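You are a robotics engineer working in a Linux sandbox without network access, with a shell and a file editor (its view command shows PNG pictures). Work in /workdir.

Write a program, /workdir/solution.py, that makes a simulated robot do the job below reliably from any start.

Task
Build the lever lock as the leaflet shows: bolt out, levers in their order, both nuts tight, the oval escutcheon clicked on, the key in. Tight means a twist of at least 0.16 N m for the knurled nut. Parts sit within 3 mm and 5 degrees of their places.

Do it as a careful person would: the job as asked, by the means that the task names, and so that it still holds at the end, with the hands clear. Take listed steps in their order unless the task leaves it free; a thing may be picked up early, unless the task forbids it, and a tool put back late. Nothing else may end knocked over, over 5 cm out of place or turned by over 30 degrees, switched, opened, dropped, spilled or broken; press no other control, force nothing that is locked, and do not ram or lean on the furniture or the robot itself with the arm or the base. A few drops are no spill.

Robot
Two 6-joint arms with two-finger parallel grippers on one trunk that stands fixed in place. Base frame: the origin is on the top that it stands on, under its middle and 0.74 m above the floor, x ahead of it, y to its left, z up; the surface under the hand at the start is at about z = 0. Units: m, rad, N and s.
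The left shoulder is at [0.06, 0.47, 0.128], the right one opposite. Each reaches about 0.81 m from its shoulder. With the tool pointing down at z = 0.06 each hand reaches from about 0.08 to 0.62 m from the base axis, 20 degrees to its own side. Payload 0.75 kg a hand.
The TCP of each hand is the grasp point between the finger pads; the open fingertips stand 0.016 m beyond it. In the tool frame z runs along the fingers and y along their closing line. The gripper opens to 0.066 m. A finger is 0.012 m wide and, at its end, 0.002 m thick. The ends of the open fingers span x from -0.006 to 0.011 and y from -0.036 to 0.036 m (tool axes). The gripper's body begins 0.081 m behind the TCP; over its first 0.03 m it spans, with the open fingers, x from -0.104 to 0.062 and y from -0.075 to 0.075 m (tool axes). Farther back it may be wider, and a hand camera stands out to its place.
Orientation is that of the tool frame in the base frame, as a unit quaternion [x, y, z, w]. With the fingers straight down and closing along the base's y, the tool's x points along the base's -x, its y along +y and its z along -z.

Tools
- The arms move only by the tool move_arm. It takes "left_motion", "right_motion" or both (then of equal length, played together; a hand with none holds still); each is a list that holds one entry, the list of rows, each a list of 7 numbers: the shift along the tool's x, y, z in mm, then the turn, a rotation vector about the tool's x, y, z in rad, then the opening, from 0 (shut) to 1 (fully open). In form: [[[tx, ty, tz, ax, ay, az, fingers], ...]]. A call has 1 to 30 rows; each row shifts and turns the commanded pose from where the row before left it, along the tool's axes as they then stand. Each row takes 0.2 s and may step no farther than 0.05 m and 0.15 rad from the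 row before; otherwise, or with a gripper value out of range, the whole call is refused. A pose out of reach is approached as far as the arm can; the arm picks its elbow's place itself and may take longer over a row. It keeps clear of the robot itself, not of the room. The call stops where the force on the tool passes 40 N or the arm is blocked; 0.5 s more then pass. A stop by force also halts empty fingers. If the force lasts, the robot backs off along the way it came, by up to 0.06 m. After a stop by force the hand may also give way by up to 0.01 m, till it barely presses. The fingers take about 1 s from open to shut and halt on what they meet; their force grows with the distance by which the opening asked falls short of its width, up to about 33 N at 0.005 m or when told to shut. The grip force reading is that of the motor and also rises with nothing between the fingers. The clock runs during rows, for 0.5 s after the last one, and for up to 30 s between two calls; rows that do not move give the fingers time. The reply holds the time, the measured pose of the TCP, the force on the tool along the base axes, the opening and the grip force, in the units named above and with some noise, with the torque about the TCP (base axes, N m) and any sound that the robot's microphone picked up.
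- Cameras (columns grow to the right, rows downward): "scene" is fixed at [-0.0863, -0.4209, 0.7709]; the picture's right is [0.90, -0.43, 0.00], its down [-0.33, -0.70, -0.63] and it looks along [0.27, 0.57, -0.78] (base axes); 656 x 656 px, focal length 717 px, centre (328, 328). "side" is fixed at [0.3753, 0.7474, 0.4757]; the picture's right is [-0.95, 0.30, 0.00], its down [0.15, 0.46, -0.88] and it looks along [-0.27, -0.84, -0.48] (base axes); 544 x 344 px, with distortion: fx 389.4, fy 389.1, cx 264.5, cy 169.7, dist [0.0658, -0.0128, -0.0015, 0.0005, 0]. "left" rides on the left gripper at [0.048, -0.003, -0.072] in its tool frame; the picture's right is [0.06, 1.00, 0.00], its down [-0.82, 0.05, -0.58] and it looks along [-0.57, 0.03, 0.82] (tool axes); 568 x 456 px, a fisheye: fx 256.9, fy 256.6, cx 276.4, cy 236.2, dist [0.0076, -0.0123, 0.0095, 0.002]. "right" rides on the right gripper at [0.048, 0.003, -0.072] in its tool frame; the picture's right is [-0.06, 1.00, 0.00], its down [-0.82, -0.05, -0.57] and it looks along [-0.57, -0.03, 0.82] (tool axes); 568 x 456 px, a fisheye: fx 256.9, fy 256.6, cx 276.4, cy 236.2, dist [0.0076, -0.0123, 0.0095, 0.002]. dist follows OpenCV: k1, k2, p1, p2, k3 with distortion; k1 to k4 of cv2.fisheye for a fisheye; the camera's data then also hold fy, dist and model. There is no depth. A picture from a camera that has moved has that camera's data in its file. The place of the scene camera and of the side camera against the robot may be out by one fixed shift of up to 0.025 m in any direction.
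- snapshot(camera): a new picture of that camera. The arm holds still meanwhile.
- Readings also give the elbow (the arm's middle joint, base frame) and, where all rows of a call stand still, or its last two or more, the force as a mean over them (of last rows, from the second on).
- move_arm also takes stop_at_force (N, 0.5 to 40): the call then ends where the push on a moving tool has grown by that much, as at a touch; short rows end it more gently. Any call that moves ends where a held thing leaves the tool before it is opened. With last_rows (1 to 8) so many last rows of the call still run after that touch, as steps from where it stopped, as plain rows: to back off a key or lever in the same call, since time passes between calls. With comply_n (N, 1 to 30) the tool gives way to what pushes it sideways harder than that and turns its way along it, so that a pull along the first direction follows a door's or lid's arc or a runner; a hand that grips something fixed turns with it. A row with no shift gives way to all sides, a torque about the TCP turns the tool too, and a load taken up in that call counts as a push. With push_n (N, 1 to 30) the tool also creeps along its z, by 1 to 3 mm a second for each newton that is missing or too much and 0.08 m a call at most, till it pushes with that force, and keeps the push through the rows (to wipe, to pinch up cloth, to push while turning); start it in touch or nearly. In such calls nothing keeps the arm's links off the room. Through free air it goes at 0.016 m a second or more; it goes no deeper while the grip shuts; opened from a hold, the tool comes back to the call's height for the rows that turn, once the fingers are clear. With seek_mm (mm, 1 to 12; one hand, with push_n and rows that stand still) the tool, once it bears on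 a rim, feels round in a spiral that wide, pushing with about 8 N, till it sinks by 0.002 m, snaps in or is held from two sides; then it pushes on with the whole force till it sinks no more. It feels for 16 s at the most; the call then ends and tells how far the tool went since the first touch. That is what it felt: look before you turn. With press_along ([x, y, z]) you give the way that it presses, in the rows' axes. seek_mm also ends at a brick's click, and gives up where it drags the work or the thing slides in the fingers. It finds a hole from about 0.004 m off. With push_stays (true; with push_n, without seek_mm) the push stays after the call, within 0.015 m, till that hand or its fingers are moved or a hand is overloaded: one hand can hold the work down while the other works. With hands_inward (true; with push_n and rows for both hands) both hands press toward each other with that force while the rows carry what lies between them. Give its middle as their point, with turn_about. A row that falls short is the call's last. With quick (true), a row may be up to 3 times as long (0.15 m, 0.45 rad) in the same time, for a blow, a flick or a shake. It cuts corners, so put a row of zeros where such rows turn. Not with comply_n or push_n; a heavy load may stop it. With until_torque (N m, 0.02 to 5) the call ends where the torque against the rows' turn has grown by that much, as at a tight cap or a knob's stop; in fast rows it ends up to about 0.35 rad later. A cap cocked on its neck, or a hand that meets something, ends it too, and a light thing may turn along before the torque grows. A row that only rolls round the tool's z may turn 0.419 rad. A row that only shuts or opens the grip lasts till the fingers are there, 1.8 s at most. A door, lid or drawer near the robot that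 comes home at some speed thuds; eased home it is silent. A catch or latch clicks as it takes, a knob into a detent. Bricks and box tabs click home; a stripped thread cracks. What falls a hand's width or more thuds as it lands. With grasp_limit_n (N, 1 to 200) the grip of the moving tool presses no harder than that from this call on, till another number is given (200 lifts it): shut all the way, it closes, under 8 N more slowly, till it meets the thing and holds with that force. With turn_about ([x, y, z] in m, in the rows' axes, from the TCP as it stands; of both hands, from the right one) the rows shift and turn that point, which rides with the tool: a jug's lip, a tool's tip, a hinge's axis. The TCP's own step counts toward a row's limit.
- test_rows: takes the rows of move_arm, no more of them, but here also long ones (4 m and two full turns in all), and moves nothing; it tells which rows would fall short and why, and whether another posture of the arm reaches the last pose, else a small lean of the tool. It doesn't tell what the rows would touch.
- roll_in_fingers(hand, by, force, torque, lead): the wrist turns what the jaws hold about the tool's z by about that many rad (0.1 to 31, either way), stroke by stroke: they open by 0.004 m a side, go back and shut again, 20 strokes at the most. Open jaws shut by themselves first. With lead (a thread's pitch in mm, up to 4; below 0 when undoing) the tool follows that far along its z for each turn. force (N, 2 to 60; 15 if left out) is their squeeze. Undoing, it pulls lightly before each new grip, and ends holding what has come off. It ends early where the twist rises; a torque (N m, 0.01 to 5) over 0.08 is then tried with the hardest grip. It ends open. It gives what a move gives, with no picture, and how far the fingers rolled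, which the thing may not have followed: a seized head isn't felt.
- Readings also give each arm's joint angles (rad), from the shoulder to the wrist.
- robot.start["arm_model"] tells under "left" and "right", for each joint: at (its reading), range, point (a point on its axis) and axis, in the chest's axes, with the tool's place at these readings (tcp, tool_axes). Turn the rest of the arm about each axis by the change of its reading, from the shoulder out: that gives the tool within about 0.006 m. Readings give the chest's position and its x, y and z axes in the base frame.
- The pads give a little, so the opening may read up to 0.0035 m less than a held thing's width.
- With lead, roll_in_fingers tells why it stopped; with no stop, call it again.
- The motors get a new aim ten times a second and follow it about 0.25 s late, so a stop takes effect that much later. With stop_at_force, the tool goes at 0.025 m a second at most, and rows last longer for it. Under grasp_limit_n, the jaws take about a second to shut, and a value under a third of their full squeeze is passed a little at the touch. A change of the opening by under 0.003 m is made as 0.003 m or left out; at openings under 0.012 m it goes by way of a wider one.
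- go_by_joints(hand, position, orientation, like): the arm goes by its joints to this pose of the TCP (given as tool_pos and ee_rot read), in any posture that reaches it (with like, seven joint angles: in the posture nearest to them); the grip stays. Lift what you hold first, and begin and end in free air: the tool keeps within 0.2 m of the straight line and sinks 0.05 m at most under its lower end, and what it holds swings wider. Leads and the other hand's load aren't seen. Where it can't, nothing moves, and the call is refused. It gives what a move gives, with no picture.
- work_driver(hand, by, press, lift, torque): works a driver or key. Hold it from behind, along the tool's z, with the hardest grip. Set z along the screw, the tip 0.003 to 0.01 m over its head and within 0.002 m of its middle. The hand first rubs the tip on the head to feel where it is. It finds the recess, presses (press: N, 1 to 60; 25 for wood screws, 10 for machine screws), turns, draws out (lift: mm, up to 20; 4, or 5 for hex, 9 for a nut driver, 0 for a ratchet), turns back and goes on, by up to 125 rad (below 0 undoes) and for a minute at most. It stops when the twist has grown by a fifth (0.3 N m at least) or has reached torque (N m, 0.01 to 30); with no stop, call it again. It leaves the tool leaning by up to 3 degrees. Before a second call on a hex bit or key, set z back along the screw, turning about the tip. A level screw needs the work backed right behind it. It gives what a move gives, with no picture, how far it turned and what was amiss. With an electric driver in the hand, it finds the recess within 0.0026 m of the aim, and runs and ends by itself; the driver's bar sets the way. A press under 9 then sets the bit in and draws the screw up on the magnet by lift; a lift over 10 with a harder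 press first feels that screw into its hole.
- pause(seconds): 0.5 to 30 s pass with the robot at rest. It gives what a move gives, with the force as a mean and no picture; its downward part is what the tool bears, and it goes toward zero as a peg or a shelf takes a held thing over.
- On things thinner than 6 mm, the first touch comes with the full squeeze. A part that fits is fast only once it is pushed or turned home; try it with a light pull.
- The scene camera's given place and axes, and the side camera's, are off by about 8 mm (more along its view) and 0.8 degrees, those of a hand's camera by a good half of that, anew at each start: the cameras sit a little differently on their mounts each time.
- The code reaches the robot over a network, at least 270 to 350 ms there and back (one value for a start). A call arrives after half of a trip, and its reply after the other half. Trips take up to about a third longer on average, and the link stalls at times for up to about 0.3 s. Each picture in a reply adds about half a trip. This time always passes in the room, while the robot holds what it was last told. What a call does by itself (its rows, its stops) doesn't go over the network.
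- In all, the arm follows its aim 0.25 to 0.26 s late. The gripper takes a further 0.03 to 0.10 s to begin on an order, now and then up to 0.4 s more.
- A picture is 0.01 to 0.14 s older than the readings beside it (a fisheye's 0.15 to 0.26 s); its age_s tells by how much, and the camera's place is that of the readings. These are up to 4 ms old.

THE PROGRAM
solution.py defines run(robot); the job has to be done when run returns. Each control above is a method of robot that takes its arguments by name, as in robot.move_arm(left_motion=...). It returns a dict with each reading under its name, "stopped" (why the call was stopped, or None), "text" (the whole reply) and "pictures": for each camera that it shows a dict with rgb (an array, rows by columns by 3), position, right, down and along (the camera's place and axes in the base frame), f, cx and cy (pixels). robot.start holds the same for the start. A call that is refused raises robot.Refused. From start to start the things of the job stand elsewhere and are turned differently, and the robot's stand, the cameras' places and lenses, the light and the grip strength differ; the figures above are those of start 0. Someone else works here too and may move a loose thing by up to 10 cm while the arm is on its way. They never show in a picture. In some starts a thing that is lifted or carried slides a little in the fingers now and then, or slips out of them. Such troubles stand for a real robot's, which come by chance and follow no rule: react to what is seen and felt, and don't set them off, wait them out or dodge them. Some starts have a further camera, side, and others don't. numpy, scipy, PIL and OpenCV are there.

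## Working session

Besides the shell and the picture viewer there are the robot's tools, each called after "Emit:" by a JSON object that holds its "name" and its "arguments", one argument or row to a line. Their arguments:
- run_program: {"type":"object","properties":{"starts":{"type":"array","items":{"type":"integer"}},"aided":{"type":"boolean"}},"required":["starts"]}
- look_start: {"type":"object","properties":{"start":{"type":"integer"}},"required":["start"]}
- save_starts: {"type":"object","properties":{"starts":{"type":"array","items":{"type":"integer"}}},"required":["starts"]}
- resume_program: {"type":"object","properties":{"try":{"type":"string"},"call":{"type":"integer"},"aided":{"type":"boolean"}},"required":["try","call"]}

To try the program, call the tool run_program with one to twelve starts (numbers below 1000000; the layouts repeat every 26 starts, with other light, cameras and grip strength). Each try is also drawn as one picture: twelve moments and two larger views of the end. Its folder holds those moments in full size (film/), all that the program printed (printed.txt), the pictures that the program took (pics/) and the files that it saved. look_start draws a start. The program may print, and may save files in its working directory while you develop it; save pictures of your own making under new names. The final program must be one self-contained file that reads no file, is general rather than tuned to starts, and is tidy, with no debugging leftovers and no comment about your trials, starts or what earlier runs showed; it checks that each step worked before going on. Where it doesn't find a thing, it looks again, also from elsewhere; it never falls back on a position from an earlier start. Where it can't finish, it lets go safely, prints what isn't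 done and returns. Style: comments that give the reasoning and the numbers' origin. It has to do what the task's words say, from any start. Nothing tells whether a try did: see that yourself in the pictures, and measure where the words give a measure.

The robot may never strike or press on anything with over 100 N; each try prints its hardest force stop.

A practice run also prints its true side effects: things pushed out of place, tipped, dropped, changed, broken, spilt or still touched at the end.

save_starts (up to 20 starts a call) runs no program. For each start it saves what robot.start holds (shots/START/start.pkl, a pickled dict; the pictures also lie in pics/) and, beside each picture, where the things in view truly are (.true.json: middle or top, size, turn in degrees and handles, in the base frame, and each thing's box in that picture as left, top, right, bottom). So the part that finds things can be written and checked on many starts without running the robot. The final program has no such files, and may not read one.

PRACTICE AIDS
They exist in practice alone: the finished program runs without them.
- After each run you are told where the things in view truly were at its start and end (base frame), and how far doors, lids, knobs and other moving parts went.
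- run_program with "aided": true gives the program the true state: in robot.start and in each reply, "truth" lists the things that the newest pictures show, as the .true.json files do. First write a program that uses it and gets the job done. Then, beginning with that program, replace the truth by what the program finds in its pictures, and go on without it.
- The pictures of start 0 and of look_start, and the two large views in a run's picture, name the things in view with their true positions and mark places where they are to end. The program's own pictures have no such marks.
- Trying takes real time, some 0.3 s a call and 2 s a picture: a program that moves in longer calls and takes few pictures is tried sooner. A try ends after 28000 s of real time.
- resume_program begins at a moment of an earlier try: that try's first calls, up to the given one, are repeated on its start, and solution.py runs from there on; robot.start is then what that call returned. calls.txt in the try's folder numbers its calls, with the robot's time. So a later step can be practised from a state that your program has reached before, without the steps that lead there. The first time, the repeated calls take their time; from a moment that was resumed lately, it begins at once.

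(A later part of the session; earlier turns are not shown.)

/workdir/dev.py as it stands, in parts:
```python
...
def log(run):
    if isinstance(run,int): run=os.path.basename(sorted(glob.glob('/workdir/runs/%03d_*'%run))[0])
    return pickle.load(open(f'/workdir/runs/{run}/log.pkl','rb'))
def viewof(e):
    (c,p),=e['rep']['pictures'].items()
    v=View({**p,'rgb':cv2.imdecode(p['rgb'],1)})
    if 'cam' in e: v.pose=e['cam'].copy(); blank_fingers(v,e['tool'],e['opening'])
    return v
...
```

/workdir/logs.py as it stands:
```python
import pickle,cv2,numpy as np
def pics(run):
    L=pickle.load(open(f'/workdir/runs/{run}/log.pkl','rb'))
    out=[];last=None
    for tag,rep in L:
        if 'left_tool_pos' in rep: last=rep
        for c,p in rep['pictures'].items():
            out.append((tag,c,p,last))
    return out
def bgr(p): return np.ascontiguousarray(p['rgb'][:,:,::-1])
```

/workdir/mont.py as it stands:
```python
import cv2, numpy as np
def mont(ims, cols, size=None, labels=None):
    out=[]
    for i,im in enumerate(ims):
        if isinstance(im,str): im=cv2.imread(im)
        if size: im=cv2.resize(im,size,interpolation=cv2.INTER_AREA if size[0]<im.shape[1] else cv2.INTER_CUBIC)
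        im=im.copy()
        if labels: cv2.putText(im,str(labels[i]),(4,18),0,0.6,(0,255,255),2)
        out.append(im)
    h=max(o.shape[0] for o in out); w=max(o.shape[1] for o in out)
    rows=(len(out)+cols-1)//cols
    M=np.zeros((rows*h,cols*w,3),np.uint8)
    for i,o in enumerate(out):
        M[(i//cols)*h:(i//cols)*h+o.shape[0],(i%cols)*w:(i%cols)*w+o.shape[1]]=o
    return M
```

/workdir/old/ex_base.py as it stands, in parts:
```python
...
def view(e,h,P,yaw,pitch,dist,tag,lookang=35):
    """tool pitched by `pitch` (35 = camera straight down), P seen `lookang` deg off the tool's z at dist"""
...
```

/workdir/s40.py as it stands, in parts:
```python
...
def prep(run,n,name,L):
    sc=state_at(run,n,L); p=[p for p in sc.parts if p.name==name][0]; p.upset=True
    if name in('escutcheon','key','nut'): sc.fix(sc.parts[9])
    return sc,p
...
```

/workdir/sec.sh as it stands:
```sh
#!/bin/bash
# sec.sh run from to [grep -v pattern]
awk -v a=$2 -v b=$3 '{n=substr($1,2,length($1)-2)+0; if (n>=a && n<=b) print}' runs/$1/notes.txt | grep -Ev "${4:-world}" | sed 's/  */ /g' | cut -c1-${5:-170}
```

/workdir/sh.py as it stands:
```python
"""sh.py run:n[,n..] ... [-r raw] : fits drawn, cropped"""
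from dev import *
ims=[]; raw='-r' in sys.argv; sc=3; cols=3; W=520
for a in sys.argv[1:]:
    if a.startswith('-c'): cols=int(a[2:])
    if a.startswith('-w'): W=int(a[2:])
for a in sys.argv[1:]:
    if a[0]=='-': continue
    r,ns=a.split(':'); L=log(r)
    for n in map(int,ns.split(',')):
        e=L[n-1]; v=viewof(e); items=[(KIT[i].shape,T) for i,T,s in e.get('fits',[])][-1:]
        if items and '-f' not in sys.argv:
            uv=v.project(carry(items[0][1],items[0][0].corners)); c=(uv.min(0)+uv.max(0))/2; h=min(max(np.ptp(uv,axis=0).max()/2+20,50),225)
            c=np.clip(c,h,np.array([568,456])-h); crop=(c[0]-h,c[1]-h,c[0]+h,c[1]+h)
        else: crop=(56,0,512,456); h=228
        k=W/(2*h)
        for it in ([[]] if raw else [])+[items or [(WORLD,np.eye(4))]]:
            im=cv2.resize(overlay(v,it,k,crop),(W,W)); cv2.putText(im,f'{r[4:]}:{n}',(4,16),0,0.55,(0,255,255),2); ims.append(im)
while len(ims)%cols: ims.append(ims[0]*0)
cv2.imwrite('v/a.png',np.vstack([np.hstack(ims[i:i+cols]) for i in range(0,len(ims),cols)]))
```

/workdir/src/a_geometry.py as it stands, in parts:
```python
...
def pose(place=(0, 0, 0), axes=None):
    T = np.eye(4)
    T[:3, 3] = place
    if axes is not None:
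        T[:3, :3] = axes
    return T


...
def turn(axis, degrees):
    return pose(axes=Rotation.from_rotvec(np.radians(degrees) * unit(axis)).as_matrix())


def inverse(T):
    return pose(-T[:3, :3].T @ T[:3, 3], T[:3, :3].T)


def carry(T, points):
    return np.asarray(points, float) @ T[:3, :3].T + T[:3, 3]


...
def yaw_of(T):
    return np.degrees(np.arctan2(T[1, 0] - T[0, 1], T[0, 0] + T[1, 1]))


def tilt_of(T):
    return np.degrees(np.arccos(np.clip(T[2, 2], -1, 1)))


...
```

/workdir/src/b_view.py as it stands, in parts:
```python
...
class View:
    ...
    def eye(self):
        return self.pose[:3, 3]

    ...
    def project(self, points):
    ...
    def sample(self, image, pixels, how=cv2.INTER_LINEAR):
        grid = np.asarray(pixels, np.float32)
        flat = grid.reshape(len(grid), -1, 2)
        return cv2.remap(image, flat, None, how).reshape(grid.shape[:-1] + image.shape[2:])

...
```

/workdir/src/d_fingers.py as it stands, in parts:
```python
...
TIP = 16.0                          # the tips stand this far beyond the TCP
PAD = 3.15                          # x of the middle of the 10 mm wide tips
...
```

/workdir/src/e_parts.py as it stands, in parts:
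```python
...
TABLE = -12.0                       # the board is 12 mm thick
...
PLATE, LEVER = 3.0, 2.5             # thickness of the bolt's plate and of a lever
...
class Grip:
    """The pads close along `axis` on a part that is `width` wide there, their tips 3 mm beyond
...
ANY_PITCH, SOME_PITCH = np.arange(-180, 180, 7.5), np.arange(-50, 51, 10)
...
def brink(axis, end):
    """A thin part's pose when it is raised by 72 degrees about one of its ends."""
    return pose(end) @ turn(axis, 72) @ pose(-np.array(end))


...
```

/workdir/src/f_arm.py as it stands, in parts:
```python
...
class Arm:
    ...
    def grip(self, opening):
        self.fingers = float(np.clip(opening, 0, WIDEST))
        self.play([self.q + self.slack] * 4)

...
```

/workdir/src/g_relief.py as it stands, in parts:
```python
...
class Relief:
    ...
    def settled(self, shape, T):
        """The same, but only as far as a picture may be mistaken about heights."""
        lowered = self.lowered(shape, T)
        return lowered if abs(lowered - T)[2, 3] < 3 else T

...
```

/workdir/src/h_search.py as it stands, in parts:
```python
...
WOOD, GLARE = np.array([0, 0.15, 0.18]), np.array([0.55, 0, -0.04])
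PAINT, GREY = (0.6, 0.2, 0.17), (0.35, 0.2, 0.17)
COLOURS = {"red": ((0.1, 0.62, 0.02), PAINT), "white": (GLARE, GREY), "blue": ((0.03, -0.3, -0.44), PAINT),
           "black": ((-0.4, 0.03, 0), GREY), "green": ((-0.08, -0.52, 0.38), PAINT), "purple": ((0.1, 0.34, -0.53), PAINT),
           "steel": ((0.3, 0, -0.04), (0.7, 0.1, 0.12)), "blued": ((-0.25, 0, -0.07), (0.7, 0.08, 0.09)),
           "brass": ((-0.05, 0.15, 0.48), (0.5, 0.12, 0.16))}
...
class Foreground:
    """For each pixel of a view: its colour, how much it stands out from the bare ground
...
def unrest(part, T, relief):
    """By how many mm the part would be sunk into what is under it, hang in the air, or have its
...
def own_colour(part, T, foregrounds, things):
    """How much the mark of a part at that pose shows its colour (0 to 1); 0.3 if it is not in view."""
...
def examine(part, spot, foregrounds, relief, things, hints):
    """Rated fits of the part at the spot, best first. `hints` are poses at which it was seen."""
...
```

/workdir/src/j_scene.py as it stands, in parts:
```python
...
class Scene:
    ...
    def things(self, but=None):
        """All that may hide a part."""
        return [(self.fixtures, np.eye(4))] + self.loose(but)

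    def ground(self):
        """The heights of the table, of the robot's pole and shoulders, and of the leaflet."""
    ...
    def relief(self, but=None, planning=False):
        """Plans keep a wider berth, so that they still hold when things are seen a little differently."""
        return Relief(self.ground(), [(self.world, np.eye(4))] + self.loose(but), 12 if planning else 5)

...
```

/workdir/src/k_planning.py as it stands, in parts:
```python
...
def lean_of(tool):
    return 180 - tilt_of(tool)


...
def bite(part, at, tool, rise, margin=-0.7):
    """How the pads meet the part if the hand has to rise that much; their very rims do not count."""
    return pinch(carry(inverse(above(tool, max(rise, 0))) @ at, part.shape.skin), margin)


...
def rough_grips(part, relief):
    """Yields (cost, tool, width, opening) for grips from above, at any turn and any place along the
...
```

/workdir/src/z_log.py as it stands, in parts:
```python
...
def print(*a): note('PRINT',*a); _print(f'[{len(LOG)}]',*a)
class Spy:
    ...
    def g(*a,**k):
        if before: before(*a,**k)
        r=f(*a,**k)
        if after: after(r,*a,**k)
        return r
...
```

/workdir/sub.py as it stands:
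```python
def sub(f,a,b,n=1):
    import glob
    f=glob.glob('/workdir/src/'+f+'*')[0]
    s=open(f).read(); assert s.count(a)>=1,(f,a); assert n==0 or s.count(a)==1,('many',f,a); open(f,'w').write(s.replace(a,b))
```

```bash
cd /workdir; cat > ed5.py <<'E'
from sub import sub
sub('h_', "for z in (TABLE + 1, 0, 15, 30, 50, 70, 95, 120, 150):", "for z in (TABLE + 1, 0, 15, 30, *range(50, int(view.eye[2]), 25)):")
sub('e_', "grip = Grip((0, 0, 70), X, 28, 5, ANY_PITCH)", "grip = Grip((0, 0, 70), X, 28, 5, ANY_PITCH, clear=-1.2)")
E
python3 ed5.py; (python3 s40.py 025_start119:key:i369 025_start119:key:i369,372 025_start119:key:i429 > o1.txt 2>&1 &) ; python3 s40.py 025_start124:key:s192,194,197 ; cat o1.txt; cat src/k_planning.py
```

```text
     [ -76. -250.   40.] 0.35 s0.28 n228 t106 err[ -60. -156.   17.] true t112 rival [(0.28, 0)]
     [-26. -70.   6.] 0.48 s0.43 n413 t90 err[10. 21.  9.] true t112 rival [(0.32, 65)]
     [ 236. -270.   -6.] 0.81 s0.60 n119 t78 err[ 266. -202.  -19.] true t112 rival [(0.63, 90)]
     [52. 12.  6.] 0.34 s0.49 n296 t102 err[60. 79.  1.] true t112 rival [(0.25, 81)]
     [   4. -100.    6.] 0.79 s0.64 n459 t114 err[1. 0. 0.] true t112 rival [(0.59, 113)]
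     [-50.  -2.   6.] 0.50 s0.58 n256 t90 err[-46.  82.  -4.] true t112 rival [(0.38, 90)]
     [200. 178.  -6.] 0.76 s0.75 n62 t78 err[218. 268. -13.] true t112 rival [(0.5, 81)]
025_start124:key:s192,194,197 search -> (array([ 266., -202.,  -19.]), 77) 61s
025_start119:key:i369 0.91 s0.73 n221 t89 err[0. 1. 0.] true t90 rival [(0.77, 89)] 6s
025_start119:key:i369,372 0.97 s0.74 n438 t90 err[-0.  1. -0.] true t90 rival [(0.84, 89)] 10s
025_start119:key:i429 0.74 s0.58 n152 t90 err[25. 25. -0.] true t90 rival [(0.62, 90)] 4s

# --------------------------------------------------------------------------------------
# Planning: how to take a part, and where to set it down if it has to be taken anew
# --------------------------------------------------------------------------------------

LOOK = 45                           # the hand looks at a part from this far above its grip
STEEPEST = 54                       # leaning more, the hand's camera would be on the table

# Places on the board and the table where a part may be set down if nothing else lies there.
STAGES = [(-5, -105), (-10, -150), (20, -200), (90, -150), (90, -90), (90, -20), (90, 40), (-95, -60), (-95, 0),
          (-95, 60), (31, 190), (-44, 190), (60, -345), (-20, -345), (-175, 60), (60, 340)]


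def upward(tool):
    """The way off a part: as straight up as the pads allow. One mm of height."""
    way = Z - tool[2, 1] * tool[:3, 1]
    return way / way[2]


def above(tool, height):
    return pose(height * upward(tool)) @ tool


def lean_of(tool):
    return 180 - tilt_of(tool)


def strain(arm, tool, height, opening=WIDEST):
    """A cost for the arm's posture at the tool's pose and that high over it; infinite out of reach."""
    q = arm.solve(tool, opening=opening)
    high = None if q is None else arm.solve(above(tool, height), q, opening=opening)
    if high is None or abs(high[5] - q[5]) > 1:
        return np.inf
    tight = 0.7 - high[2], 0.5 - q[4], abs(q[5]) - 2.8, (22 - arm.clearance(q, opening)) / 40
    return 10 * np.maximum(tight, 0).sum() + lean_of(tool) / 30


class Take:
    """A way to take a part: `hold` is the tool's pose in the frame of the part once that has
    been turned by `alike`. If it is to be taken anew, it is let go at `put` and then lies at `ends`."""

    def __init__(self, arm, grip, alike, hold, opening, cost):
        self.arm, self.grip, self.alike, self.hold, self.opening, self.cost = arm, grip, alike, hold, opening, cost
        self.put = self.ends = None

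    @property
    def rough(self):
        """Whether it only serves to get the part into the open."""
        return self.put is None and not self.grip.final


def bite(part, at, tool, rise, margin=-0.7):
    """How the pads meet the part if the hand has to rise that much; their very rims do not count."""
    return pinch(carry(inverse(above(tool, max(rise, 0))) @ at, part.shape.skin), margin)


def wariness(part, tool):
    """A cost for a grip like those that have failed; after two, it is not tried again."""
    return (0, 3, np.inf)[min(sum(max(gap(tool, failed)) < 12 for failed in part.failures), 2)]


def takes(arm, part, at, relief, rest=None, brink=np.eye(4)):
    """The ways, best first, in which the arm can take the part at that pose without touching
    anything else, so that it can then be seated or, with `rest`, be set down that way or on a
    brink of it."""
    found = []
    steepest = STEEPEST + tilt_of(brink) / 3                # on end, it keeps the hand farther from the table
    # Round parts and thin ones are taken with level pads. Of a round one's turns, every second will do.
    is_round = len(part.alike) > 2
    alikes = part.alike[::2] if is_round and abs(at[2, 2]) > 0.95 else part.alike
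    for grip in (grip for grip in part.grips if grip.final or rest is not None):
        for hold in (hold for hold in grip.holds if lean_of(hold if rest is None else rest @ brink @ hold) < steepest):
            for alike in alikes:
                tool = at @ alike @ hold
                if lean_of(tool) > STEEPEST or abs(tool[2, 1]) > (0.14 if is_round or grip.clear < 0 else 0.6):
                    continue
                for spare in (16, 10, 5, 3):
                    openings = (grip.width - 2, min(grip.width + spare, WIDEST))
                    touch = relief.rise(tool, openings, 1)
                    rise = max(touch + grip.clear, 0)
                    if rise <= grip.give and (grip.clear > 0 or bite(part, at, tool, touch)[0] > grip.width - 3):
                        tool = above(tool, rise)
                        cost = grip.cost + strain(arm, tool, LOOK, openings[1]) + 8 / spare + rise / 3
                        cost += 1.5 * (relief.rise(tool, openings, 4) > 0) + wariness(part, tool)
                        found.append(Take(arm, grip, alike, inverse(at @ alike) @ tool, openings[1], cost))
                        break
    return sorted((take for take in found if take.cost < np.inf), key=lambda take: take.cost)


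def seating(arm, part, hold, width, relief, leeway=0):
    """The best (cost, seat, height of letting go) for a part that is held that way. A hold is never
    quite as planned; for that, it may be let go `leeway` mm higher."""
    options = [(np.inf, part.seat, 0)]
    for alike in part.alike:
        tool = part.seat @ alike @ hold
        drop = max(relief.rise(tool, (width - 3, width + 3)) + 0.3, 0)
        if drop <= part.drop + 1 + leeway and lean_of(tool) < STEEPEST + leeway:
            # The nearer the camera is to the part's origin, its hole or tip, the better it guides.
            far = np.linalg.norm((hold @ arm.mount)[:3, 3])
            cost = strain(arm, tool, part.entry + 10) + drop / 3 + far / 15
            options.append((cost, part.seat @ alike, max(min(drop, part.drop), drop - 1)))
    return min(options, key=lambda option: option[0])


def setting(arm, put, hold, width, relief, most=5):
    """A cost for setting a part down at `put` that is held that way; it may drop `most` mm."""
    tool = put @ hold
    drop = max(relief.rise(tool, (width - 3, min(width + 10, WIDEST)), 3) + 0.3, 0)
    return strain(arm, tool, 25) + drop if drop < most else np.inf


def stages(part, rest, relief):
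    """The poses at which the part can lie on bare, level ground with room round it."""
    for spot in STAGES:
        on_board = beyond_board(np.array(spot)) < 0
        level = 0 if on_board else TABLE
        for yaw in range(0, 360, 30):
            put = part.lying(turn(Z, yaw) @ rest, spot, level)
            corners = carry(put, part.shape.corners)
            if relief.under(corners, 12).max() <= level and (not on_board or beyond_board(corners).max() < -8):
                yield put


def plan_direct(scene, part, at, relief, tries=8):
    """The best way to take the part from that pose straight to its seat, or None. The case is
    on the left arm's side, and the right arm, stretched that far, moves by jerks of some mm. But
    the key's holder may be out of the left arm's reach."""
    arms = scene.arms if part.name == "key" else [scene.left]
    options = [take for arm in arms for take in takes(arm, part, at, relief)[:tries]]
    for take in options:
        take.cost += seating(take.arm, part, take.hold, take.grip.width, relief)[0] + 5 * (take.arm is scene.right)
    return min((take for take in options if take.cost < np.inf), key=lambda take: take.cost, default=None)


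def plan_staging(scene, part, rest, relief, brink=np.eye(4)):
    """The best way to set the part down in that rest, or on a brink from which it topples into
    it, at a place from which it can go on."""
    ready = tilt_of(rest) < 45 or part.name == "key"       # from there it is to go straight to its seat
    firsts = [take for arm in scene.arms for take in takes(arm, part, part.pose, relief, rest, brink)[:5]]
    best, known = None, {}
    for put in stages(part, rest, relief) if firsts else ():
        cost, take = min(((take.cost + setting(take.arm, put @ brink, take.hold, take.grip.width, relief), take)
                          for take in firsts), key=lambda option: option[0])
        if cost >= (best[0] if best else np.inf):
            continue
        # An upright round part is the same at any turn, so its place alone tells what can follow.
        key = np.round(put[:3, 3] if ready and len(part.alike) > 2 else put, 1).tobytes()
        if key not in known:
            nexts = [plan_direct(scene, part, put, relief, 1)] if ready else \
                    [take for arm in scene.arms for way in part.brinks or [np.eye(4)]
                     for take in takes(arm, part, put, relief, np.eye(4), way)]
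            known[key] = min((take.cost for take in nexts if take), default=np.inf)
        if cost + known[key] < (best[0] if best else np.inf):
            best = cost + known[key], take, put
    if best:
        _, take, put = best
        take.put, take.ends = put @ brink, put
        return take


def rough_grips(part, relief):
    """Yields (cost, tool, width, opening) for grips from above, at any turn and any place along the
    part, at which the pads meet two opposite sides of it."""
    for yaw, pitch, roll in grid(range(0, 360, 10), (0, 25, -25), (0, 20, -20)):
        axes = downward(*part.middle, yaw, pitch) @ turn(X, roll)
        points = carry(inverse(axes) @ part.pose, part.shape.skin)
        for x in np.arange(points[:, 0].min() + 4, points[:, 0].max() - 3, 4):
            place = np.array([x - PAD, 0, points[np.abs(points[:, 0] - x) < 5, 2].max() + 4 - TIP])
            size, place[1], _ = pinch(points - place, 0)
            tool = axes @ pose(place)
            for spare in (spare for spare in (14, 8, 4) if size + spare < WIDEST):
                touch = max(relief.rise(tool, (size - 3, size + spare), 1), 0)
                width, _, askew = bite(part, part.pose, tool, touch)
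                if width < 3 or askew > 35:
                    continue
                # On their way down, or a little to either side, the pads should meet much the same.
                most = max(wide + 2 * abs(middle) for wide, middle, _ in
                           (bite(part, part.pose, tool, touch + up, 2) for up in (0, 7, 14)))
                least = min(bite(part, part.pose, tool @ shift(aside), touch)[0] for aside in (4, -4))
                if most < min(least + 7, size + spare - 2):
                    cost = most - least + askew / 10 + abs(x) / 15 + max(width - 36, 0) / 6 + 12 / spare + abs(pitch) / 25
                    if roll:        # level tips can go by the ground; others should be well past the edges
                        cost += 1 + 4 * (bite(part, part.pose, tool, touch, -2.5)[0] < width - 2)
                    yield cost, above(tool, max(touch - 1.2, 0)), width, size + spare
                    break


def plan_clearing(scene, part, relief):
    """The best way to get a part that lies askew or hemmed in out into the open, or None."""
    found = (Take(arm, Grip((0, 0, 0), Y, width, 0, final=False, clear=-1.2), np.eye(4), inverse(part.pose) @ tool, opening,
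                  cost + strain(arm, tool, LOOK, opening) + wariness(part, tool) + 2 * (arm is scene.right))
             for cost, tool, width, opening in sorted(rough_grips(part, relief), key=lambda grip: grip[0]) for arm in scene.arms)
    return min(itertools.islice((take for take in found if take.cost < np.inf), 40), key=lambda take: take.cost, default=None)


def plan(scene, part):
    """The next take, or None. A part that cannot go straight to its seat, as it lies too far off
    or the wrong way, is first set down elsewhere; leaning from one side to the other in between,
    a hand turns it by up to a quarter turn. Where even that fails, it is moved as it lies."""
    relief = scene.relief(part, planning=True)
    part.pose = relief.settled(part.shape, part.pose)
    take = plan_direct(scene, part, part.pose, relief)
    for rest in sorted(part.rests, key=tilt_of)[part.name == "key":]:      # the key cannot stand on its tip
        for brink in [np.eye(4)] + (part.brinks if tilt_of(rest) < 1 else []):
            take = take or plan_staging(scene, part, rest, relief, brink)
    return take or plan_clearing(scene, part, relief)
```

```bash
cd /workdir; n=$(grep -n "DROP red" runs/025_start116/notes.txt | head -1); echo $n; ./sec.sh 025_start116 160 200 'world' 175 | head -60
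```

```text
274:[172] DROP red lever [ 62. 102.7 52.8] y0 t0
[160] grip 66.0 -> 66.0 0.0
[160] -- check_seat
[161] track bolt 0.92 n174 d [ 0.39 -0.27 -0.24 -0.35 0.02 0.02] | err [-0.6 0.2 -0.8] yaw 0.0 tilt 0.3/0
[161] ===== red lever 980 s
[161] take left 9.2 lean 0 [ -2.5 60.65 14.5 -127.28 127.28 0. ] 49.0 None 0.2s
[161] -- pick
[162] move 117.7 miss [ 0.69 -2.35 0.76] 0.69deg F [-0.3, -0.3, 0.2] open 48.8
[163] track red lever 0.96 n198 d [ 0.32 -0.31 0.28 -0.37 0.08 0.11] | err [0. 0.2 0.7] yaw 0.1 tilt 0.4/0
[163] rating 1.25
[164] move 34.5 miss [-2.21 1.77 1.21] 0.45deg F [-2.3, 0.8, -0.2] open 48.8
[165] move 3.1 miss [ 1.1 -0.73 -0.85] 0.28deg F [0.7, -0.5, -1.4] open 48.8
[166] track red lever 0.95 n197 d [ 0.19 0.14 -0.21 0.06 0.03 0.16] | err [0.2 0.4 0.5] yaw 0.3 tilt 0.1/0
[167] move 11.3 miss [ 1.14 -1.05 0.08] 0.27deg F [1.7, -0.6, 0.4] open 48.8
[168] move 1.6 miss [ 0.13 -0.36 0.17] 0.28deg F [0.2, 0.4, 0.0] open 48.8
[169] grip 0 -> 32.0 33.0
[170] move 20.0 miss [-1.22 0.94 -1.67] 0.28deg F [0.0, 0.8, -1.5] open 32.0
[171] hand red lever 0.93 n183 d [-0.1 -0.1 -0.08 0.11 0.07 0.05] seat [ 46.6 155.06 22.8 0.16 0.14 0.24] | err [-0. 0. 0.1] yaw 0.2 tilt 0.2/0
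[171] -- lead_in
[172] move 51.0 miss [0.13 1.7 1.32] 0.30deg F [-2.8, 1.5, 0.1] open 32.0
[172] DROP red lever [ 62. 102.7 52.8] y0 t0
[173] grip 41.0 -> 40.8 0.0
[174] grip 0 -> 0.0 20.8
[174] PRINT Trouble: the left hand was stopped on its way
[174] -- put_away
[175] grip 4.0 -> 4.0 0.0
[175] -- put_away
[175] -- find
[176] move 27.0 miss [ 0.07 1.78 -1.37] 0.42deg F [-2.1, 1.1, -0.3] open 65.6
[177] examine red lever at [65. 89. 12.] 1 [(1.07, 21), (1.07, 21), (1.07, 21), (0.53, 165)] | err [0.3 0.1 1.6] yaw -1.1 tilt 21.5/22
[177] inspect red lever True [ 55.3 107.1 7.6] y2 t21
[177] take left 3.8 lean 0 [ 0.22 25.25 8.92 -131.26 -106.49 29.5 ] 45.40463415936623 None 10.4s
[177] -- pick
[179] move 15.3 miss [-0.54 -0.8 -1.47] 0.15deg F [-0.3, 0.6, -0.6] open 45.6
[180] track red lever 0.90 n183 d [-0.65 -0.14 -0.71 0.37 0.48 -0.04] | err [-0.1 -0. 0.1] yaw -1.0 tilt 21.1/22
[180] rating 1.06
[181] move 31.1 miss [ 0.89 -0.28 1.75] 0.45deg F [0.7, 0.0, 1.3] open 45.6
[182] track red lever 0.82 n178 d [-0.15 -0.11 -0.08 0. -0.16 0.1 ] | err [-0.2 -0.1 -0.1] yaw -1.0 tilt 21.3/22
[183] move 13.6 miss [ 0.75 -0.81 1.4 ] 0.35deg F [0.4, -0.8, 1.3] open 45.6
[184] move 1.8 miss [ 0.75 -0.31 1.63] 0.41deg F [-1.0, 1.6, 0.6] open 45.6
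[185] move 1.8 miss [ 1.11 -0.45 1.61] 0.19deg F [-2.5, 2.0, 5.8] open 45.2
[186] move 2.0 miss [ 1.23 -0.53 1.52] 0.24deg F [-2.0, 1.8, 6.5] open 45.2
[187] grip 0 -> 30.0 32.2
[188] STOPPED move_arm stopped in row 4 (left hand): the held thing left the tool; the commanded pose is now the measured one
[188] move 20.0 miss [ -2.51 0.05 -13.27] 0.87deg F [0.2, 0.5, -1.3] open 1.6
[188] PRINT Trouble: the left hand was stopped
[188] -- put_away
[189] grip 5.6 -> 5.2 0.1
[190] move 47.5 miss [-1.13 0.81 -1.84] 0.41deg F [1.3, -1.4, 0.0] open 5.2
[190] -- put_away
[190] -- find
[191] move 6.7 miss [ 1.19 0.43 -0.58] 0.23deg F [1.4, 0.1, -0.1] open 65.6
[192] examine red lever at [57. 93. 7.] 1 [(0.03, 90), (-0.1, 86), (-0.19, 115), (-0.19, 66)] | err [ 4.1 -11.5 -0. ] yaw 4.4 tilt 90.7/90
[194] move 11.7 miss [-1.82 -0.66 -0.34] 0.25deg F [-0.6, 0.4, 0.0] open 65.6
[195] examine red lever at [57. 93. 7.] 2 [(-0.09, 66), (-0.14, 66), (-0.19, 113), (-0.21, 72)] | err [-4.4 -0.1 0.5] yaw -8.4 tilt 66.5/90
[195] inspect red lever False [ 54.7 106. 6.6] y2 t21
[196] move 87.7 miss [-0.3 0.14 -1.02] 0.16deg F [0.0, -0.8, -0.2] open 65.6
[199] move 10.9 miss [2.53 0.31 0.02] 0.44deg F [1.1, -2.1, -0.1] open 65.6
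```

```bash
cd /workdir; python3 sh.py 025_start116:182,192,195,199 -r -c4 -w400; python3 - <<'E'
from dev import *
L=log('025_start116')
last=None
for i,e in enumerate(L):
    for t in e['rep'].get('truth') or []:
        if t['name']=='lever lock case':
            s=(np.round(np.array(t['centre'])*1000).tolist(),t['yaw'],t.get('tilt'))
            if s!=last: print(i+1,s)
            last=s
E
```

```text
1 ([261.0, 130.0, 30.0], -90.0, 0)
149 ([262.0, 130.0, 30.0], -90.0, 0)
153 ([261.0, 130.0, 30.0], -90.0, 0)
642 ([262.0, 129.0, 30.0], -90.0, 0)
669 ([260.0, 129.0, 30.0], -90.0, 0)
670 ([260.0, 130.0, 35.0], -90.0, 4)
672 ([279.0, 141.0, 36.0], -108.0, 5)Traceback (most recent call last):
  File "/workdir/sh.py", line 11, in <module>
    e=L[n-1]; v=viewof(e); items=[(KIT[i].shape,T) for i,T,s in e.get('fits',[])][-1:]
                ~~~~~~^^^
  File "/workdir/dev.py", line 133, in viewof
    (c,p),=e['rep']['pictures'].items()
    ^^^^^^
ValueError: not enough values to unpack (expected 1, got 0)
```

View /workdir/v/a.png

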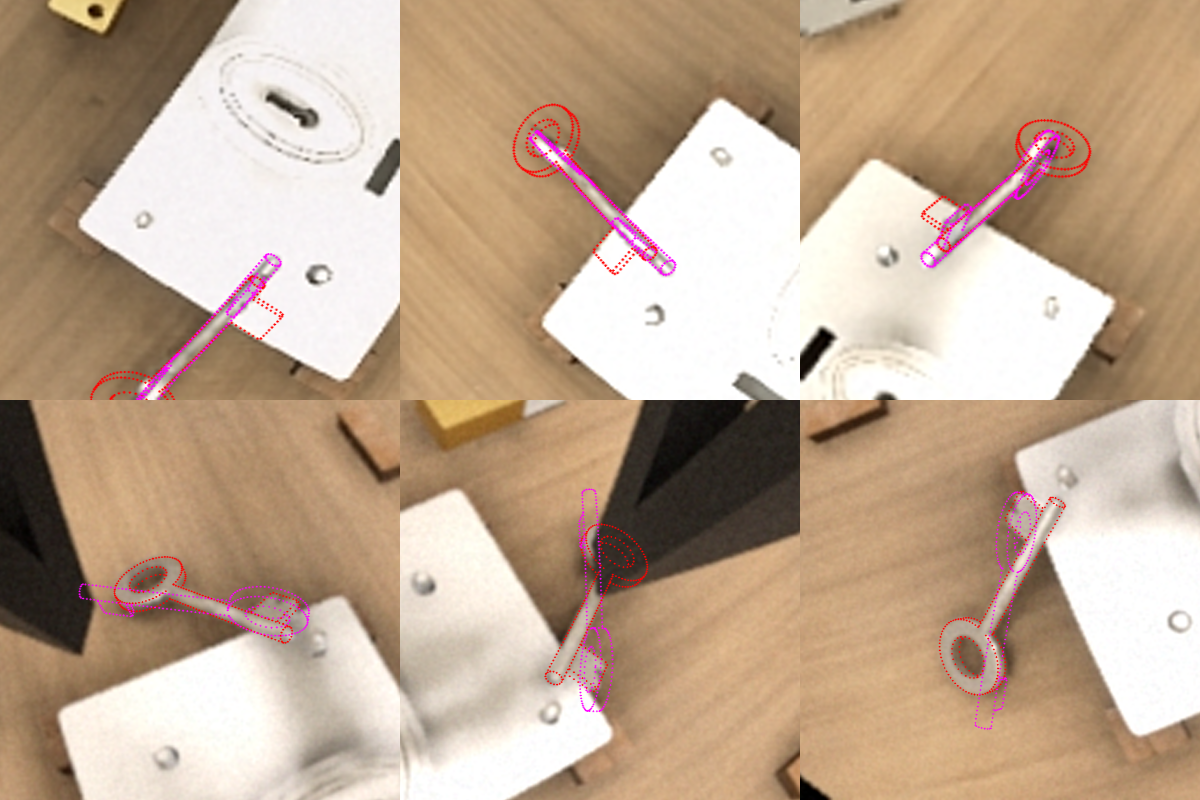

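```bash
cd /workdir; python3 sh.py 025_start116:182,192,195 -r -c3 -w460; ./sec.sh 025_start116 655 676 'world|examine' 175 | head -40;  grep -E "examine red" runs/025_start116/notes.txt | sed 's/  */ /g' | cut -c1-150 | sed -n '4,14p'
```

```text
[655] hand blue lever 0.93 n179 d [ 0.17 -0.16 0.36 -0.12 0.2 -0.06] seat [-29.58 260.13 18.07 0.42 0.2 -0.1 ] | err [ 0.4 -0.9 0.5] yaw -0.1 tilt 0.5/0
[655] -- lead_in
[656] move 218.4 miss [-1.42 3.03 -1.96] 0.83deg F [-0.7, 0.1, -1.3] open 28.8
[656] DROP blue lever [33.8 43. 55.4] y-0 t1
[657] grip 37.8 -> 37.6 0.1
[658] grip 0 -> 0.0 25.9
[658] PRINT Trouble: the left hand was stopped on its way
[658] -- put_away
[659] grip 4.0 -> 4.0 0.0
[659] -- put_away
[659] -- find
[660] move 31.5 miss [ 0.58 1.65 -0.29] 0.28deg F [-1.5, 2.4, -0.5] open 66.0
[661] inspect blue lever True [30.5 39.9 29. ] y1 t32
[661] take left 4.3 lean 0 [ 2.91 25.77 9.97 -141.06 -96.18 49.62] 46.098684260370696 None 9.5s
[661] -- pick
[664] move 16.3 miss [ 0.94 -2.63 0.18] 0.24deg F [-0.1, -1.7, -0.1] open 46.0
[665] track blue lever 0.71 n165 d [ 0.54 1.38 0.63 -0.04 -0.31 -0.05] | err [1.6 1. 1.8] yaw -4.7 tilt 32.7/36
[665] rating 0.92
[666] move 31.5 miss [ 0.02 -0.36 1.03] 0.31deg F [0.7, -0.6, 1.0] open 46.0
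[667] track blue lever 0.62 n158 d [ 0.03 0.26 -0.11 0.11 -0.55 -0.1 ] | err [1.7 1.3 1.9] yaw -4.8 tilt 33.3/36
[668] move 12.9 miss [ 0.15 0.6 -0.53] 0.21deg F [1.3, 0.0, 1.6] open 46.0
[669] grip 0 -> 5.6 33.0
[670] move 20.0 miss [ -1. 0.38 -11.27] 0.93deg F [5.7, -4.3, -9.3] open 6.0
[671] hand blue lever 0.22 n81 d [-0.03 -0.09 0.15 -0.12 -0.2 -0.23] seat [ 17.98 55.97 20.3 18.14 -28.51 1.18] | err [ 4. 13.4 -2.5] yaw 19.2 tilt 33.8/93
[671] -- set_down
[672] move 191.4 miss [-7.02 -1.91 7.11] 0.48deg F [-2.5, 5.4, -1.6] open 1.2
[673] hand blue lever 0.15 n26 SLID d [ 10.15 -0.59 0.38 0.12 -16.74 2.16] seat [ 63.4 -133.54 6.02 34.11 -34.12 -0.13] | err [-28.2 -8.9 -3. ] yaw 1.9 tilt 48.2/90
[674] move 20.9 miss [-4.72 -1.55 -7.57] 0.91deg F [1.9, -3.4, -0.8] open 1.2
[675] move 9.1 miss [ 0.53 -1.43 0.02] 0.36deg F [1.2, -3.0, -1.1] open 1.2
[676] move 1.5 miss [-2.35 1.74 -2.49] 0.73deg F [-0.2, 1.9, -1.9] open 1.2
[195] examine red lever at [57. 93. 7.] 2 [(-0.09, 66), (-0.14, 66), (-0.19, 113), (-0.21, 72)] | err [-4.4 -0.1 0.5] yaw -8.4 tilt 66.5/90
```

View /workdir/v/a.png

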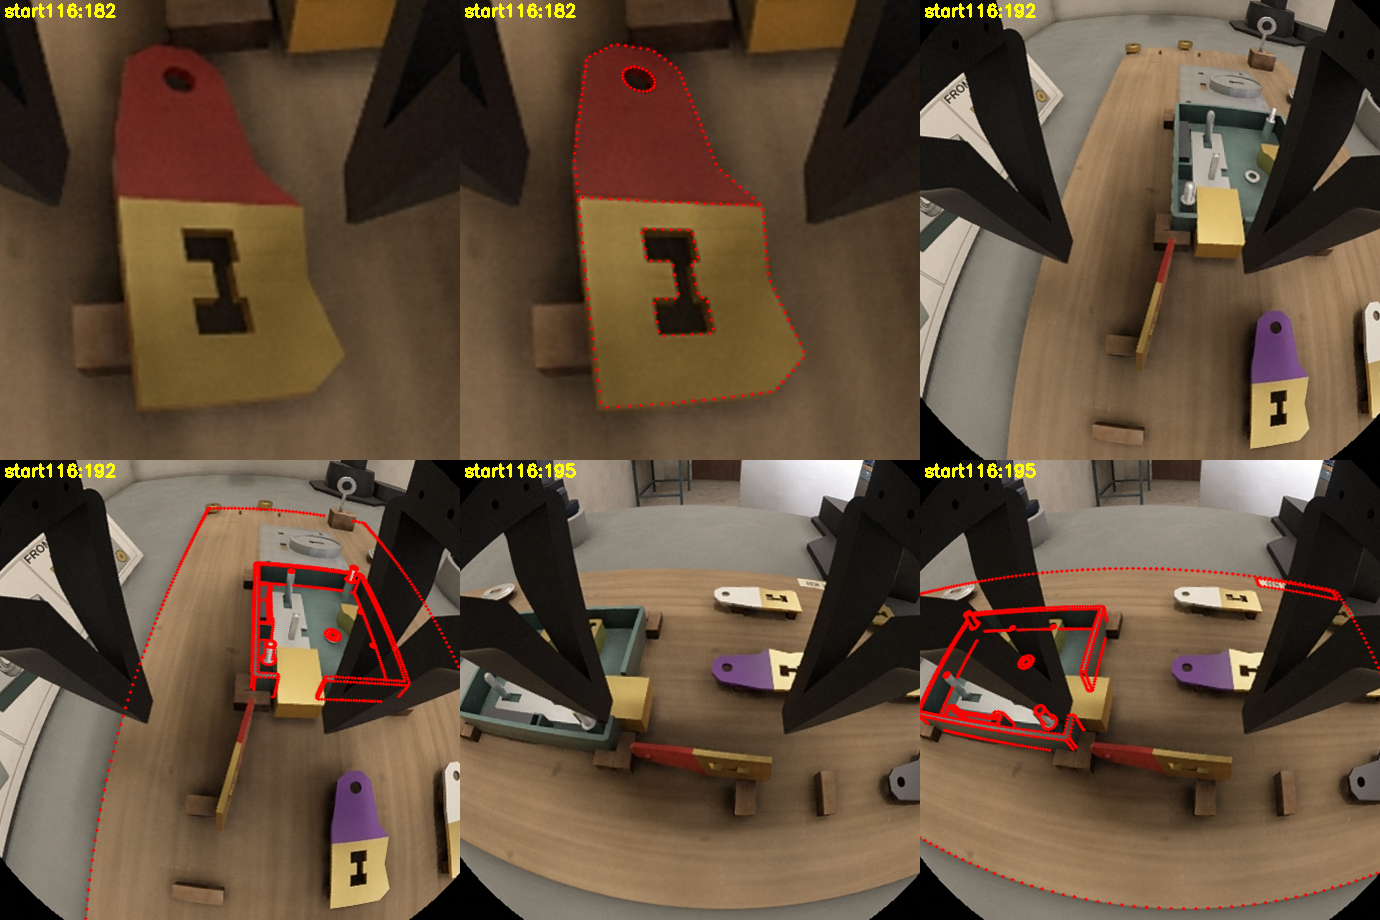

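```bash
cd /workdir; grep -n "def holds" -B1 -A6 src/f_arm.py; grep -n "def grip" -A16 src/f_arm.py; grep -n "def pinch" -A22 src/d_fingers.py; grep -E "inspect red|search red|PRINT|take |STOPPED" runs/025_start116/notes.txt | awk '{n=substr($1,2,length($1)-2)+0; if (n>195 && n<600) print}' | sed 's/  */ /g' | cut -c1-130 | head -30
```

```text
178-    @property
179:    def holds(self):
180-        """Whether the part is still between the pads, which give by up to 3.5 mm."""
181-        return self.held is not None and self.opening > 1 and abs(self.opening + 1 - self.width) < 5
182-
183-    def snapshot(self):
184-        return View(self.robot.snapshot(camera=self.hand)["pictures"][self.hand])
185-
174:    def grip(self, opening):
175-        self.fingers = float(np.clip(opening, 0, WIDEST))
176-        self.play([self.q + self.slack] * 4)
177-
178-    @property
179-    def holds(self):
180-        """Whether the part is still between the pads, which give by up to 3.5 mm."""
181-        return self.held is not None and self.opening > 1 and abs(self.opening + 1 - self.width) < 5
182-
183-    def snapshot(self):
184-        return View(self.robot.snapshot(camera=self.hand)["pictures"][self.hand])
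185-
186-    def place(self, view):
187-        """Gives a picture just taken its camera's pose in the world."""
188-        view.pose = self.tool @ self.mount
189-        blank_fingers(view, self.tool, self.opening)
190-        return view
61:def pinch(points, margin):
62-    """How pads that are larger by the margin all round would shut on points in the tool frame: the
63-    opening then, the y of its middle, and the angle between their closing line and what they touch."""
64-    back = TIP + margin - points[:, 2]
65-    met = (back > 0) & (points[:, 0] > -1.8 - margin - 0.35 * back) & (points[:, 0] < 8.1 + margin + 0.2 * back)
66-    if not met.any():
67-        return 0, 0, 90
68-    outward = [side * points[met, 1] - 0.1 * back[met] for side in (1, -1)]
69-    (a, one), (b, other) = ((out.max(), points[met][out > out.max() - 0.3].mean(0)) for out in outward)
70-    return a + b, (a - b) / 2, np.degrees(np.arccos(min(unit(one - other)[1], 1)))
71-
72-
73-def along_all_edges(corners, steps=5):
74-    """Points on all lines between the corners: a fisheye bends a convex body's edges."""
75-    corners = np.asarray(corners, float)
76-    parts = np.linspace(0, 1, steps + 1)[:, None, None, None]
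77-    return (corners * parts + corners[:, None] * (1 - parts)).reshape(-1, 3)
78-
79-
80-def blank_fingers(view, tool, opening, margin=2):
81-    """Marks what the fingers cover in a hand picture as not to be seen."""
82-    covered = np.zeros_like(view.free)
83-    for piece in FINGER_PIECES:
[202] search red lever None
[216] search red lever None
[230] search red lever None
[242] search red lever None
[242] PRINT Trouble: the red lever was not found
[257] search red lever None
[271] search red lever None
[283] search red lever None
[283] PRINT Trouble: the red lever was not found
[298] search red lever None
[312] search red lever None
[324] search red lever None
[324] PRINT Trouble: the red lever was not found
[339] search red lever None
[353] search red lever None
[365] search red lever None
[365] PRINT Trouble: the red lever was not found
[380] search red lever None
[394] search red lever None
[406] search red lever None
[406] PRINT Trouble: the red lever was not found
[421] search red lever None
[435] search red lever None
[447] search red lever None
[447] PRINT Trouble: the red lever was not found
[462] search red lever None
[476] search red lever None
[488] search red lever None
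[488] PRINT Trouble: the red lever was not found
[503] search red lever None
```

```bash
cd /workdir; cat > ed6.py <<'E'
from sub import sub
sub('e_', '''    after which it is the same, `rests` the ways that it can lie on a flat top, and `falls` more
    such ways, which only a fall brings about. From its `brinks` it topples over upright."""

    def __init__(self, name, shape, colour, seat, grips, entry, drop, mark=None, alike=(), rests=(), falls=(), brinks=()):
''', '''    after which it is the same, `rests` the ways that it can lie on a flat top, and `falls` more
    such ways, which only a fall brings about; so do `perches`, on a narrow edge, in which it is
    never set down. From its `brinks` it topples over upright."""

    def __init__(self, name, shape, colour, seat, grips, entry, drop, mark=None, alike=(),
                 rests=(), falls=(), perches=(), brinks=()):
''')
sub('e_', "self.falls, self.brinks = list(falls), list(brinks)", "self.falls, self.perches, self.brinks = list(falls), list(perches), list(brinks)")
sub('e_', '''        return self.usual_rests + self.falls * self.upset

''', '''        return self.usual_rests + self.falls * self.upset

    @property
    def stances(self):
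        return self.rests + self.perches * self.upset

''')
sub('e_', "for rest in self.rests for alike in self.alike), key=tilt_of)", "for rest in self.stances for alike in self.alike), key=tilt_of)")
sub('e_', '''(0, 13, LEVER), falls=[turn(X, 180)], brinks=[brink(X, (0, -9, 0)), brink(-X, (0, 61, 0))])''',
 '''(0, 13, LEVER), falls=[turn(X, 180)], perches=[turn(Y, 90), turn(Y, -90)],
                brinks=[brink(X, (0, -9, 0)), brink(-X, (0, 61, 0))])''')
sub('e_', "falls=[turn(Y, -90), turn(Y, 81)])", "perches=[turn(Y, -90), turn(Y, 81)])")
sub('h_', 'for rest in part.rests[part.name == "key":]: ', 'for rest in part.stances[part.name == "key":]: ')
sub('h_', "middle @ turn(turn(Z, way)[:3, 0], lean)", "middle @ turn(turn(Z, way + yaw_of(T))[:3, 0], lean)")
sub('m_', '''    rests, turned = part.usual_rests[1:] if part.name == "key" else part.rests, pose(axes=part.pose[:3, :3])
    left = min((turned @ inverse(rest) for rest in rests), key=tilt_of)
''', '''    rests, turned = part.rests[part.name == "key":], pose(axes=part.pose[:3, :3])
    left = turned @ inverse(min(rests, key=lambda rest: tilt_of(turned @ inverse(rest)) + tilt_of(rest) / 6))
''')
sub('m_', '''    arm.width = arm.opening + 1 if take.rough else take.grip.width
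''', '''    # A rough grip's width is known only roughly. Far less than that, the pads may have the case's wall.
    arm.width = take.grip.width + take.rough * np.clip(arm.opening + 1 - take.grip.width, -3, 3)
''')
sub('f_', "self.opening > 1 and", "self.opening > 0.6 and")
sub('k_', "if width < 3 or askew > 35:", "if width < 2 or askew > 35:")
E
python3 ed6.py; grep -n "def yaw_of" -A3 src/a_geometry.py; cat > t1.py <<'E'
from s40 import *
L=log('025_start116')
for n,name in ((177,'red lever'),(661,'blue lever')):
    sc,p=prep('025_start116',n,name,L); rel=sc.relief(p,planning=True); p.pose=rel.settled(p.shape,p.pose)
    G=sorted(rough_grips(p,rel),key=lambda g:g[0]); print(name,len(G)); seen={}
    for c,tool,w,o in G:
        roll=int(round(np.degrees(np.arcsin(tool[2,1]))/10))
        if seen.get(abs(roll),0)<3:
            seen[abs(roll)]=seen.get(abs(roll),0)+1
            print(f'  c{c:.1f} w{w:.1f} o{o:.0f} roll{roll*10} lean{lean_of(tool):.0f} askew{bite(p,p.pose,tool,1.2)[2]:.0f} plate{np.degrees(np.arcsin(tool[:3,1]@p.pose[:3,2])):.0f} deep{bite(p,p.pose,tool,1.2,-2.5)[0]:.0f}',carry(inverse(p.pose)@tool,(PAD,0,TIP)).round())
E
python3 t1.py & python3 s40.py 025_start116:red_lever:i192 025_start116:red_lever:i192,195 025_start116:red_lever:s197,200,202; wait
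```

```text
60:def yaw_of(T):
61-    return np.degrees(np.arctan2(T[1, 0] - T[0, 1], T[0, 0] + T[1, 1]))
62-
63-
025_start116:red_lever:i192 0.01 s0.44 n134 t90 err[  4. -11.   0.] true t90 rival [(-0.05, 90)] 1s
025_start116:red_lever:i192,195 0.35 s0.60 n278 t90 err[-0. -1.  3.] true t90 rival [(-0.11, 90)] 3s
025_start116:red_lever:s197,200,202 search -> None 0s
red lever 426
  c3.8 w32.1 o45 roll0 lean0 askew17 plate-19 deep32 [-5. 27. -7.]
  c3.8 w31.0 o44 roll0 lean0 askew18 plate-20 deep30 [-6. 26. -6.]
  c3.9 w32.7 o46 roll20 lean20 askew1 plate-1 deep33 [-2. 55. -1.]
  c4.1 w33.2 o46 roll-20 lean20 askew4 plate1 deep33 [-3. 58. -2.]
  c4.1 w33.2 o46 roll20 lean20 askew4 plate-1 deep33 [-3. 59. -2.]
  c4.1 w34.7 o49 roll0 lean0 askew18 plate-17 deep34 [-4. 28. -7.]
blue lever 425
  c3.6 w29.8 o43 roll-20 lean20 askew1 plate5 deep29 [-1. 32. -2.]
  c3.9 w29.8 o43 roll20 lean20 askew1 plate-5 deep29 [-0. 32. -2.]
  c4.3 w31.9 o46 roll0 lean0 askew18 plate-19 deep25 [-4. 24. -5.]
  c4.6 w28.8 o43 roll20 lean20 askew5 plate-5 deep29 [-1. 36. -3.]
  c5.0 w29.0 o42 roll0 lean0 askew21 plate-24 deep22 [-4. 27. -6.]
  c5.1 w29.2 o43 roll0 lean25 askew25 plate-24 deep20 [-3. 30. -6.]
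```

```bash
cd /workdir; python3 - <<'E'
from sub import sub
sub('k_', "cost = most - least + askew / 10 +", "cost = most - least + askew / 5 +")
E
cat > t1.py <<'E'
from s40 import *
run='025_start116'; L=log(run); ns=[192,195]
sc,p=prep(run,192,'red lever',L); F=[Foreground(viewof(L[n-1]),sc.ground()) for n in ns]
hint=L[191]['parts'][sc.parts.index(p)]
fs=examine(p,carry(hint,p.mark),F,sc.relief(p),sc.things(p),[hint]); T=fs[0].pose
print(fs[0].rating,fs[0].support,'unrest',unrest(p,T,sc.relief(p)),'col',[own_colour(p,T,[f],sc.things(p)) for f in F])
for f in F:
    v=f.view; px=v.project(carry(T,[(0,13,1.2),(3,16,1.2),(-3,8,1.2)])); print(v.sample(f.colour,px), v.sample(f.stands_out,px))
print(carry(T,p.shape.corners).min(0),carry(T,p.shape.corners).max(0))
E
python3 t1.py
```

```text
0.3469693969820338 0.5962367719226273 unrest 0.0 col [np.float64(0.10074731371696646), np.float64(0.006379635540126137)]
[[-0.33  0.78  0.15]
 [-0.2   0.53  0.27]
 [-0.43  0.93  0.17]] [1. 1. 1.]
[[-0.86  1.01  0.25]
 [-0.86  0.98  0.24]
 [-0.84  0.98  0.26]] [1. 1. 1.]
[47.83 70.68  1.91] [ 62.37 142.03  40.1 ]
```

```bash
cd /workdir; python3 - <<'E'
from sub import sub
sub('h_', '''    """From 0 to 1. Glare washes a paint out in part, and brass altogether."""
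    usual, spread = COLOURS[name]
    return np.max([(1 - 0.6 * wash) * np.exp(-(((colour - usual - wash * (GLARE - usual)) / spread) ** 2).sum(-1))
                   for wash in ((0, 0.33, 0.66, 1) if name == "brass" else (0, 0.3))], axis=0)
''', '''    """From 0 to 1. Glare washes a paint out in part, and brass altogether; shade deepens a paint."""
    usual, spread = COLOURS[name]
    tones = [(1 - 0.6 * wash, usual + wash * (GLARE - usual)) for wash in ((0, 0.33, 0.66, 1) if name == "brass" else (0, 0.3))]
    tones += [(0.7, 1.5 * np.array(usual) + SHADE)] * (spread == PAINT)
    return np.max([weight * np.exp(-(((colour - tone) / spread) ** 2).sum(-1)) for weight, tone in tones], axis=0)
''')
sub('h_', "WOOD, GLARE = np.array([0, 0.15, 0.18]), np.array([0.55, 0, -0.04])", "WOOD, GLARE, SHADE = np.array([(0, 0.15, 0.18), (0.55, 0, -0.04), (-0.9, 0.05, 0.18)])")
E
python3 s40.py 025_start116:red_lever:i192,195 025_start116:red_lever:s197,200,202; ./sec.sh 025_start119 60 100 'world|move' 175 | head -36
```

```text
025_start116:red_lever:i192,195 0.74 s0.60 n278 t90 err[-0. -1.  3.] true t90 rival [(0.29, 91)] 5s
025_start116:red_lever:s197,200,202 search -> None 0s
[61] hand nut 0.70 n60 d [ 0.97 -0.02 0.25 0.03 0.03 0. ] seat [ 69.26 -322.56 -9.7 -0.63 0.52 9.86] | err [-0.7 -0.5 1.3] yaw 20.9 tilt 0.8/1
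[61] -- set_down
[62] DROP nut [ 86.2 -214.7 42.4] y7 t0
[63] grip 30.2 -> 30.2 0.1
[64] grip 0 -> 0.0 24.1
[64] PRINT Trouble: the right hand was stopped on its way
[64] -- put_away
[64] -- put_away
[65] grip 4.0 -> 4.0 0.0
[66] -- find
[70] examine nut at [ 86. -215. 24.] 1 [(0.89, 91), (0.89, 91), (0.88, 91), (0.87, 93)] | err [-40.3 0.2 18. ] yaw -118.2 tilt 91.1/159
[70] inspect nut True [ 84.7 -214.8 29. ] y-75 t90
[70] take right 1.7 lean 37 [ -8.4 0. 19.91 0. 127.5 0. ] 39.4 [ -5. -105. 0. 0. 0. 0.] 16.0s
[70] -- pick
[74] track nut 0.49 n74 d [ 0.25 0.01 0.97 4.16 1.93 -0.11] | err [-40.5 -0.8 17.5] yaw -122.6 tilt 91.9/159
[74] rating 0.74
[76] track nut 0.44 n74 d [ 0.69 0.29 1.57 -0.43 -0.07 0.01] | err [-39.9 -2.3 16.9] yaw -122.0 tilt 89.9/159
[78] grip 0 -> 0.0 26.1
[78] PRINT Trouble: the grip missed the nut
[78] -- put_away
[78] -- put_away
[79] grip 4.0 -> 4.0 0.0
[80] -- find
[85] examine nut at [ 84. -217. 29.] 1 [(0.9, 91), (0.88, 91), (0.86, 93), (0.83, 92)] | err [-40.5 -0.3 17.9] yaw -118.6 tilt 91.8/159
[89] examine nut at [ 84. -217. 29.] 2 [(0.62, 90), (0.58, 91), (0.51, 85), (0.51, 90)] | err [-43.5 11. 17.5] yaw 59.1 tilt 90.2/159
[93] examine nut at [ 84. -217. 29.] 3 [(0.58, 90), (0.55, 90), (0.45, 89), (0.36, 91)] | err [-45.4 10.6 16.9] yaw 48.2 tilt 90.5/159
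[93] inspect nut True [ 79.6 -204.4 27.9] y91 t90
[93] take left 1.8 lean 38 [ -8.4 0. 19.91 -0. 127.5 -0. ] 39.4 [ -5. -105. 0. 0. 0. 0.] 7.4s
[93] -- pick
[97] track nut 0.78 n75 d [ 0.25 -3.17 3.25 -3.66 2.21 -0.05] | err [-43.4 14.3 17.2] yaw 67.1 tilt 92.3/159
[97] rating 1.14
[100] track nut 0.62 n73 d [-0.09 -0.74 0.44 -1.12 1.65 -0.04] | err [-43. 14.8 17. ] yaw 68.4 tilt 93.9/159
```

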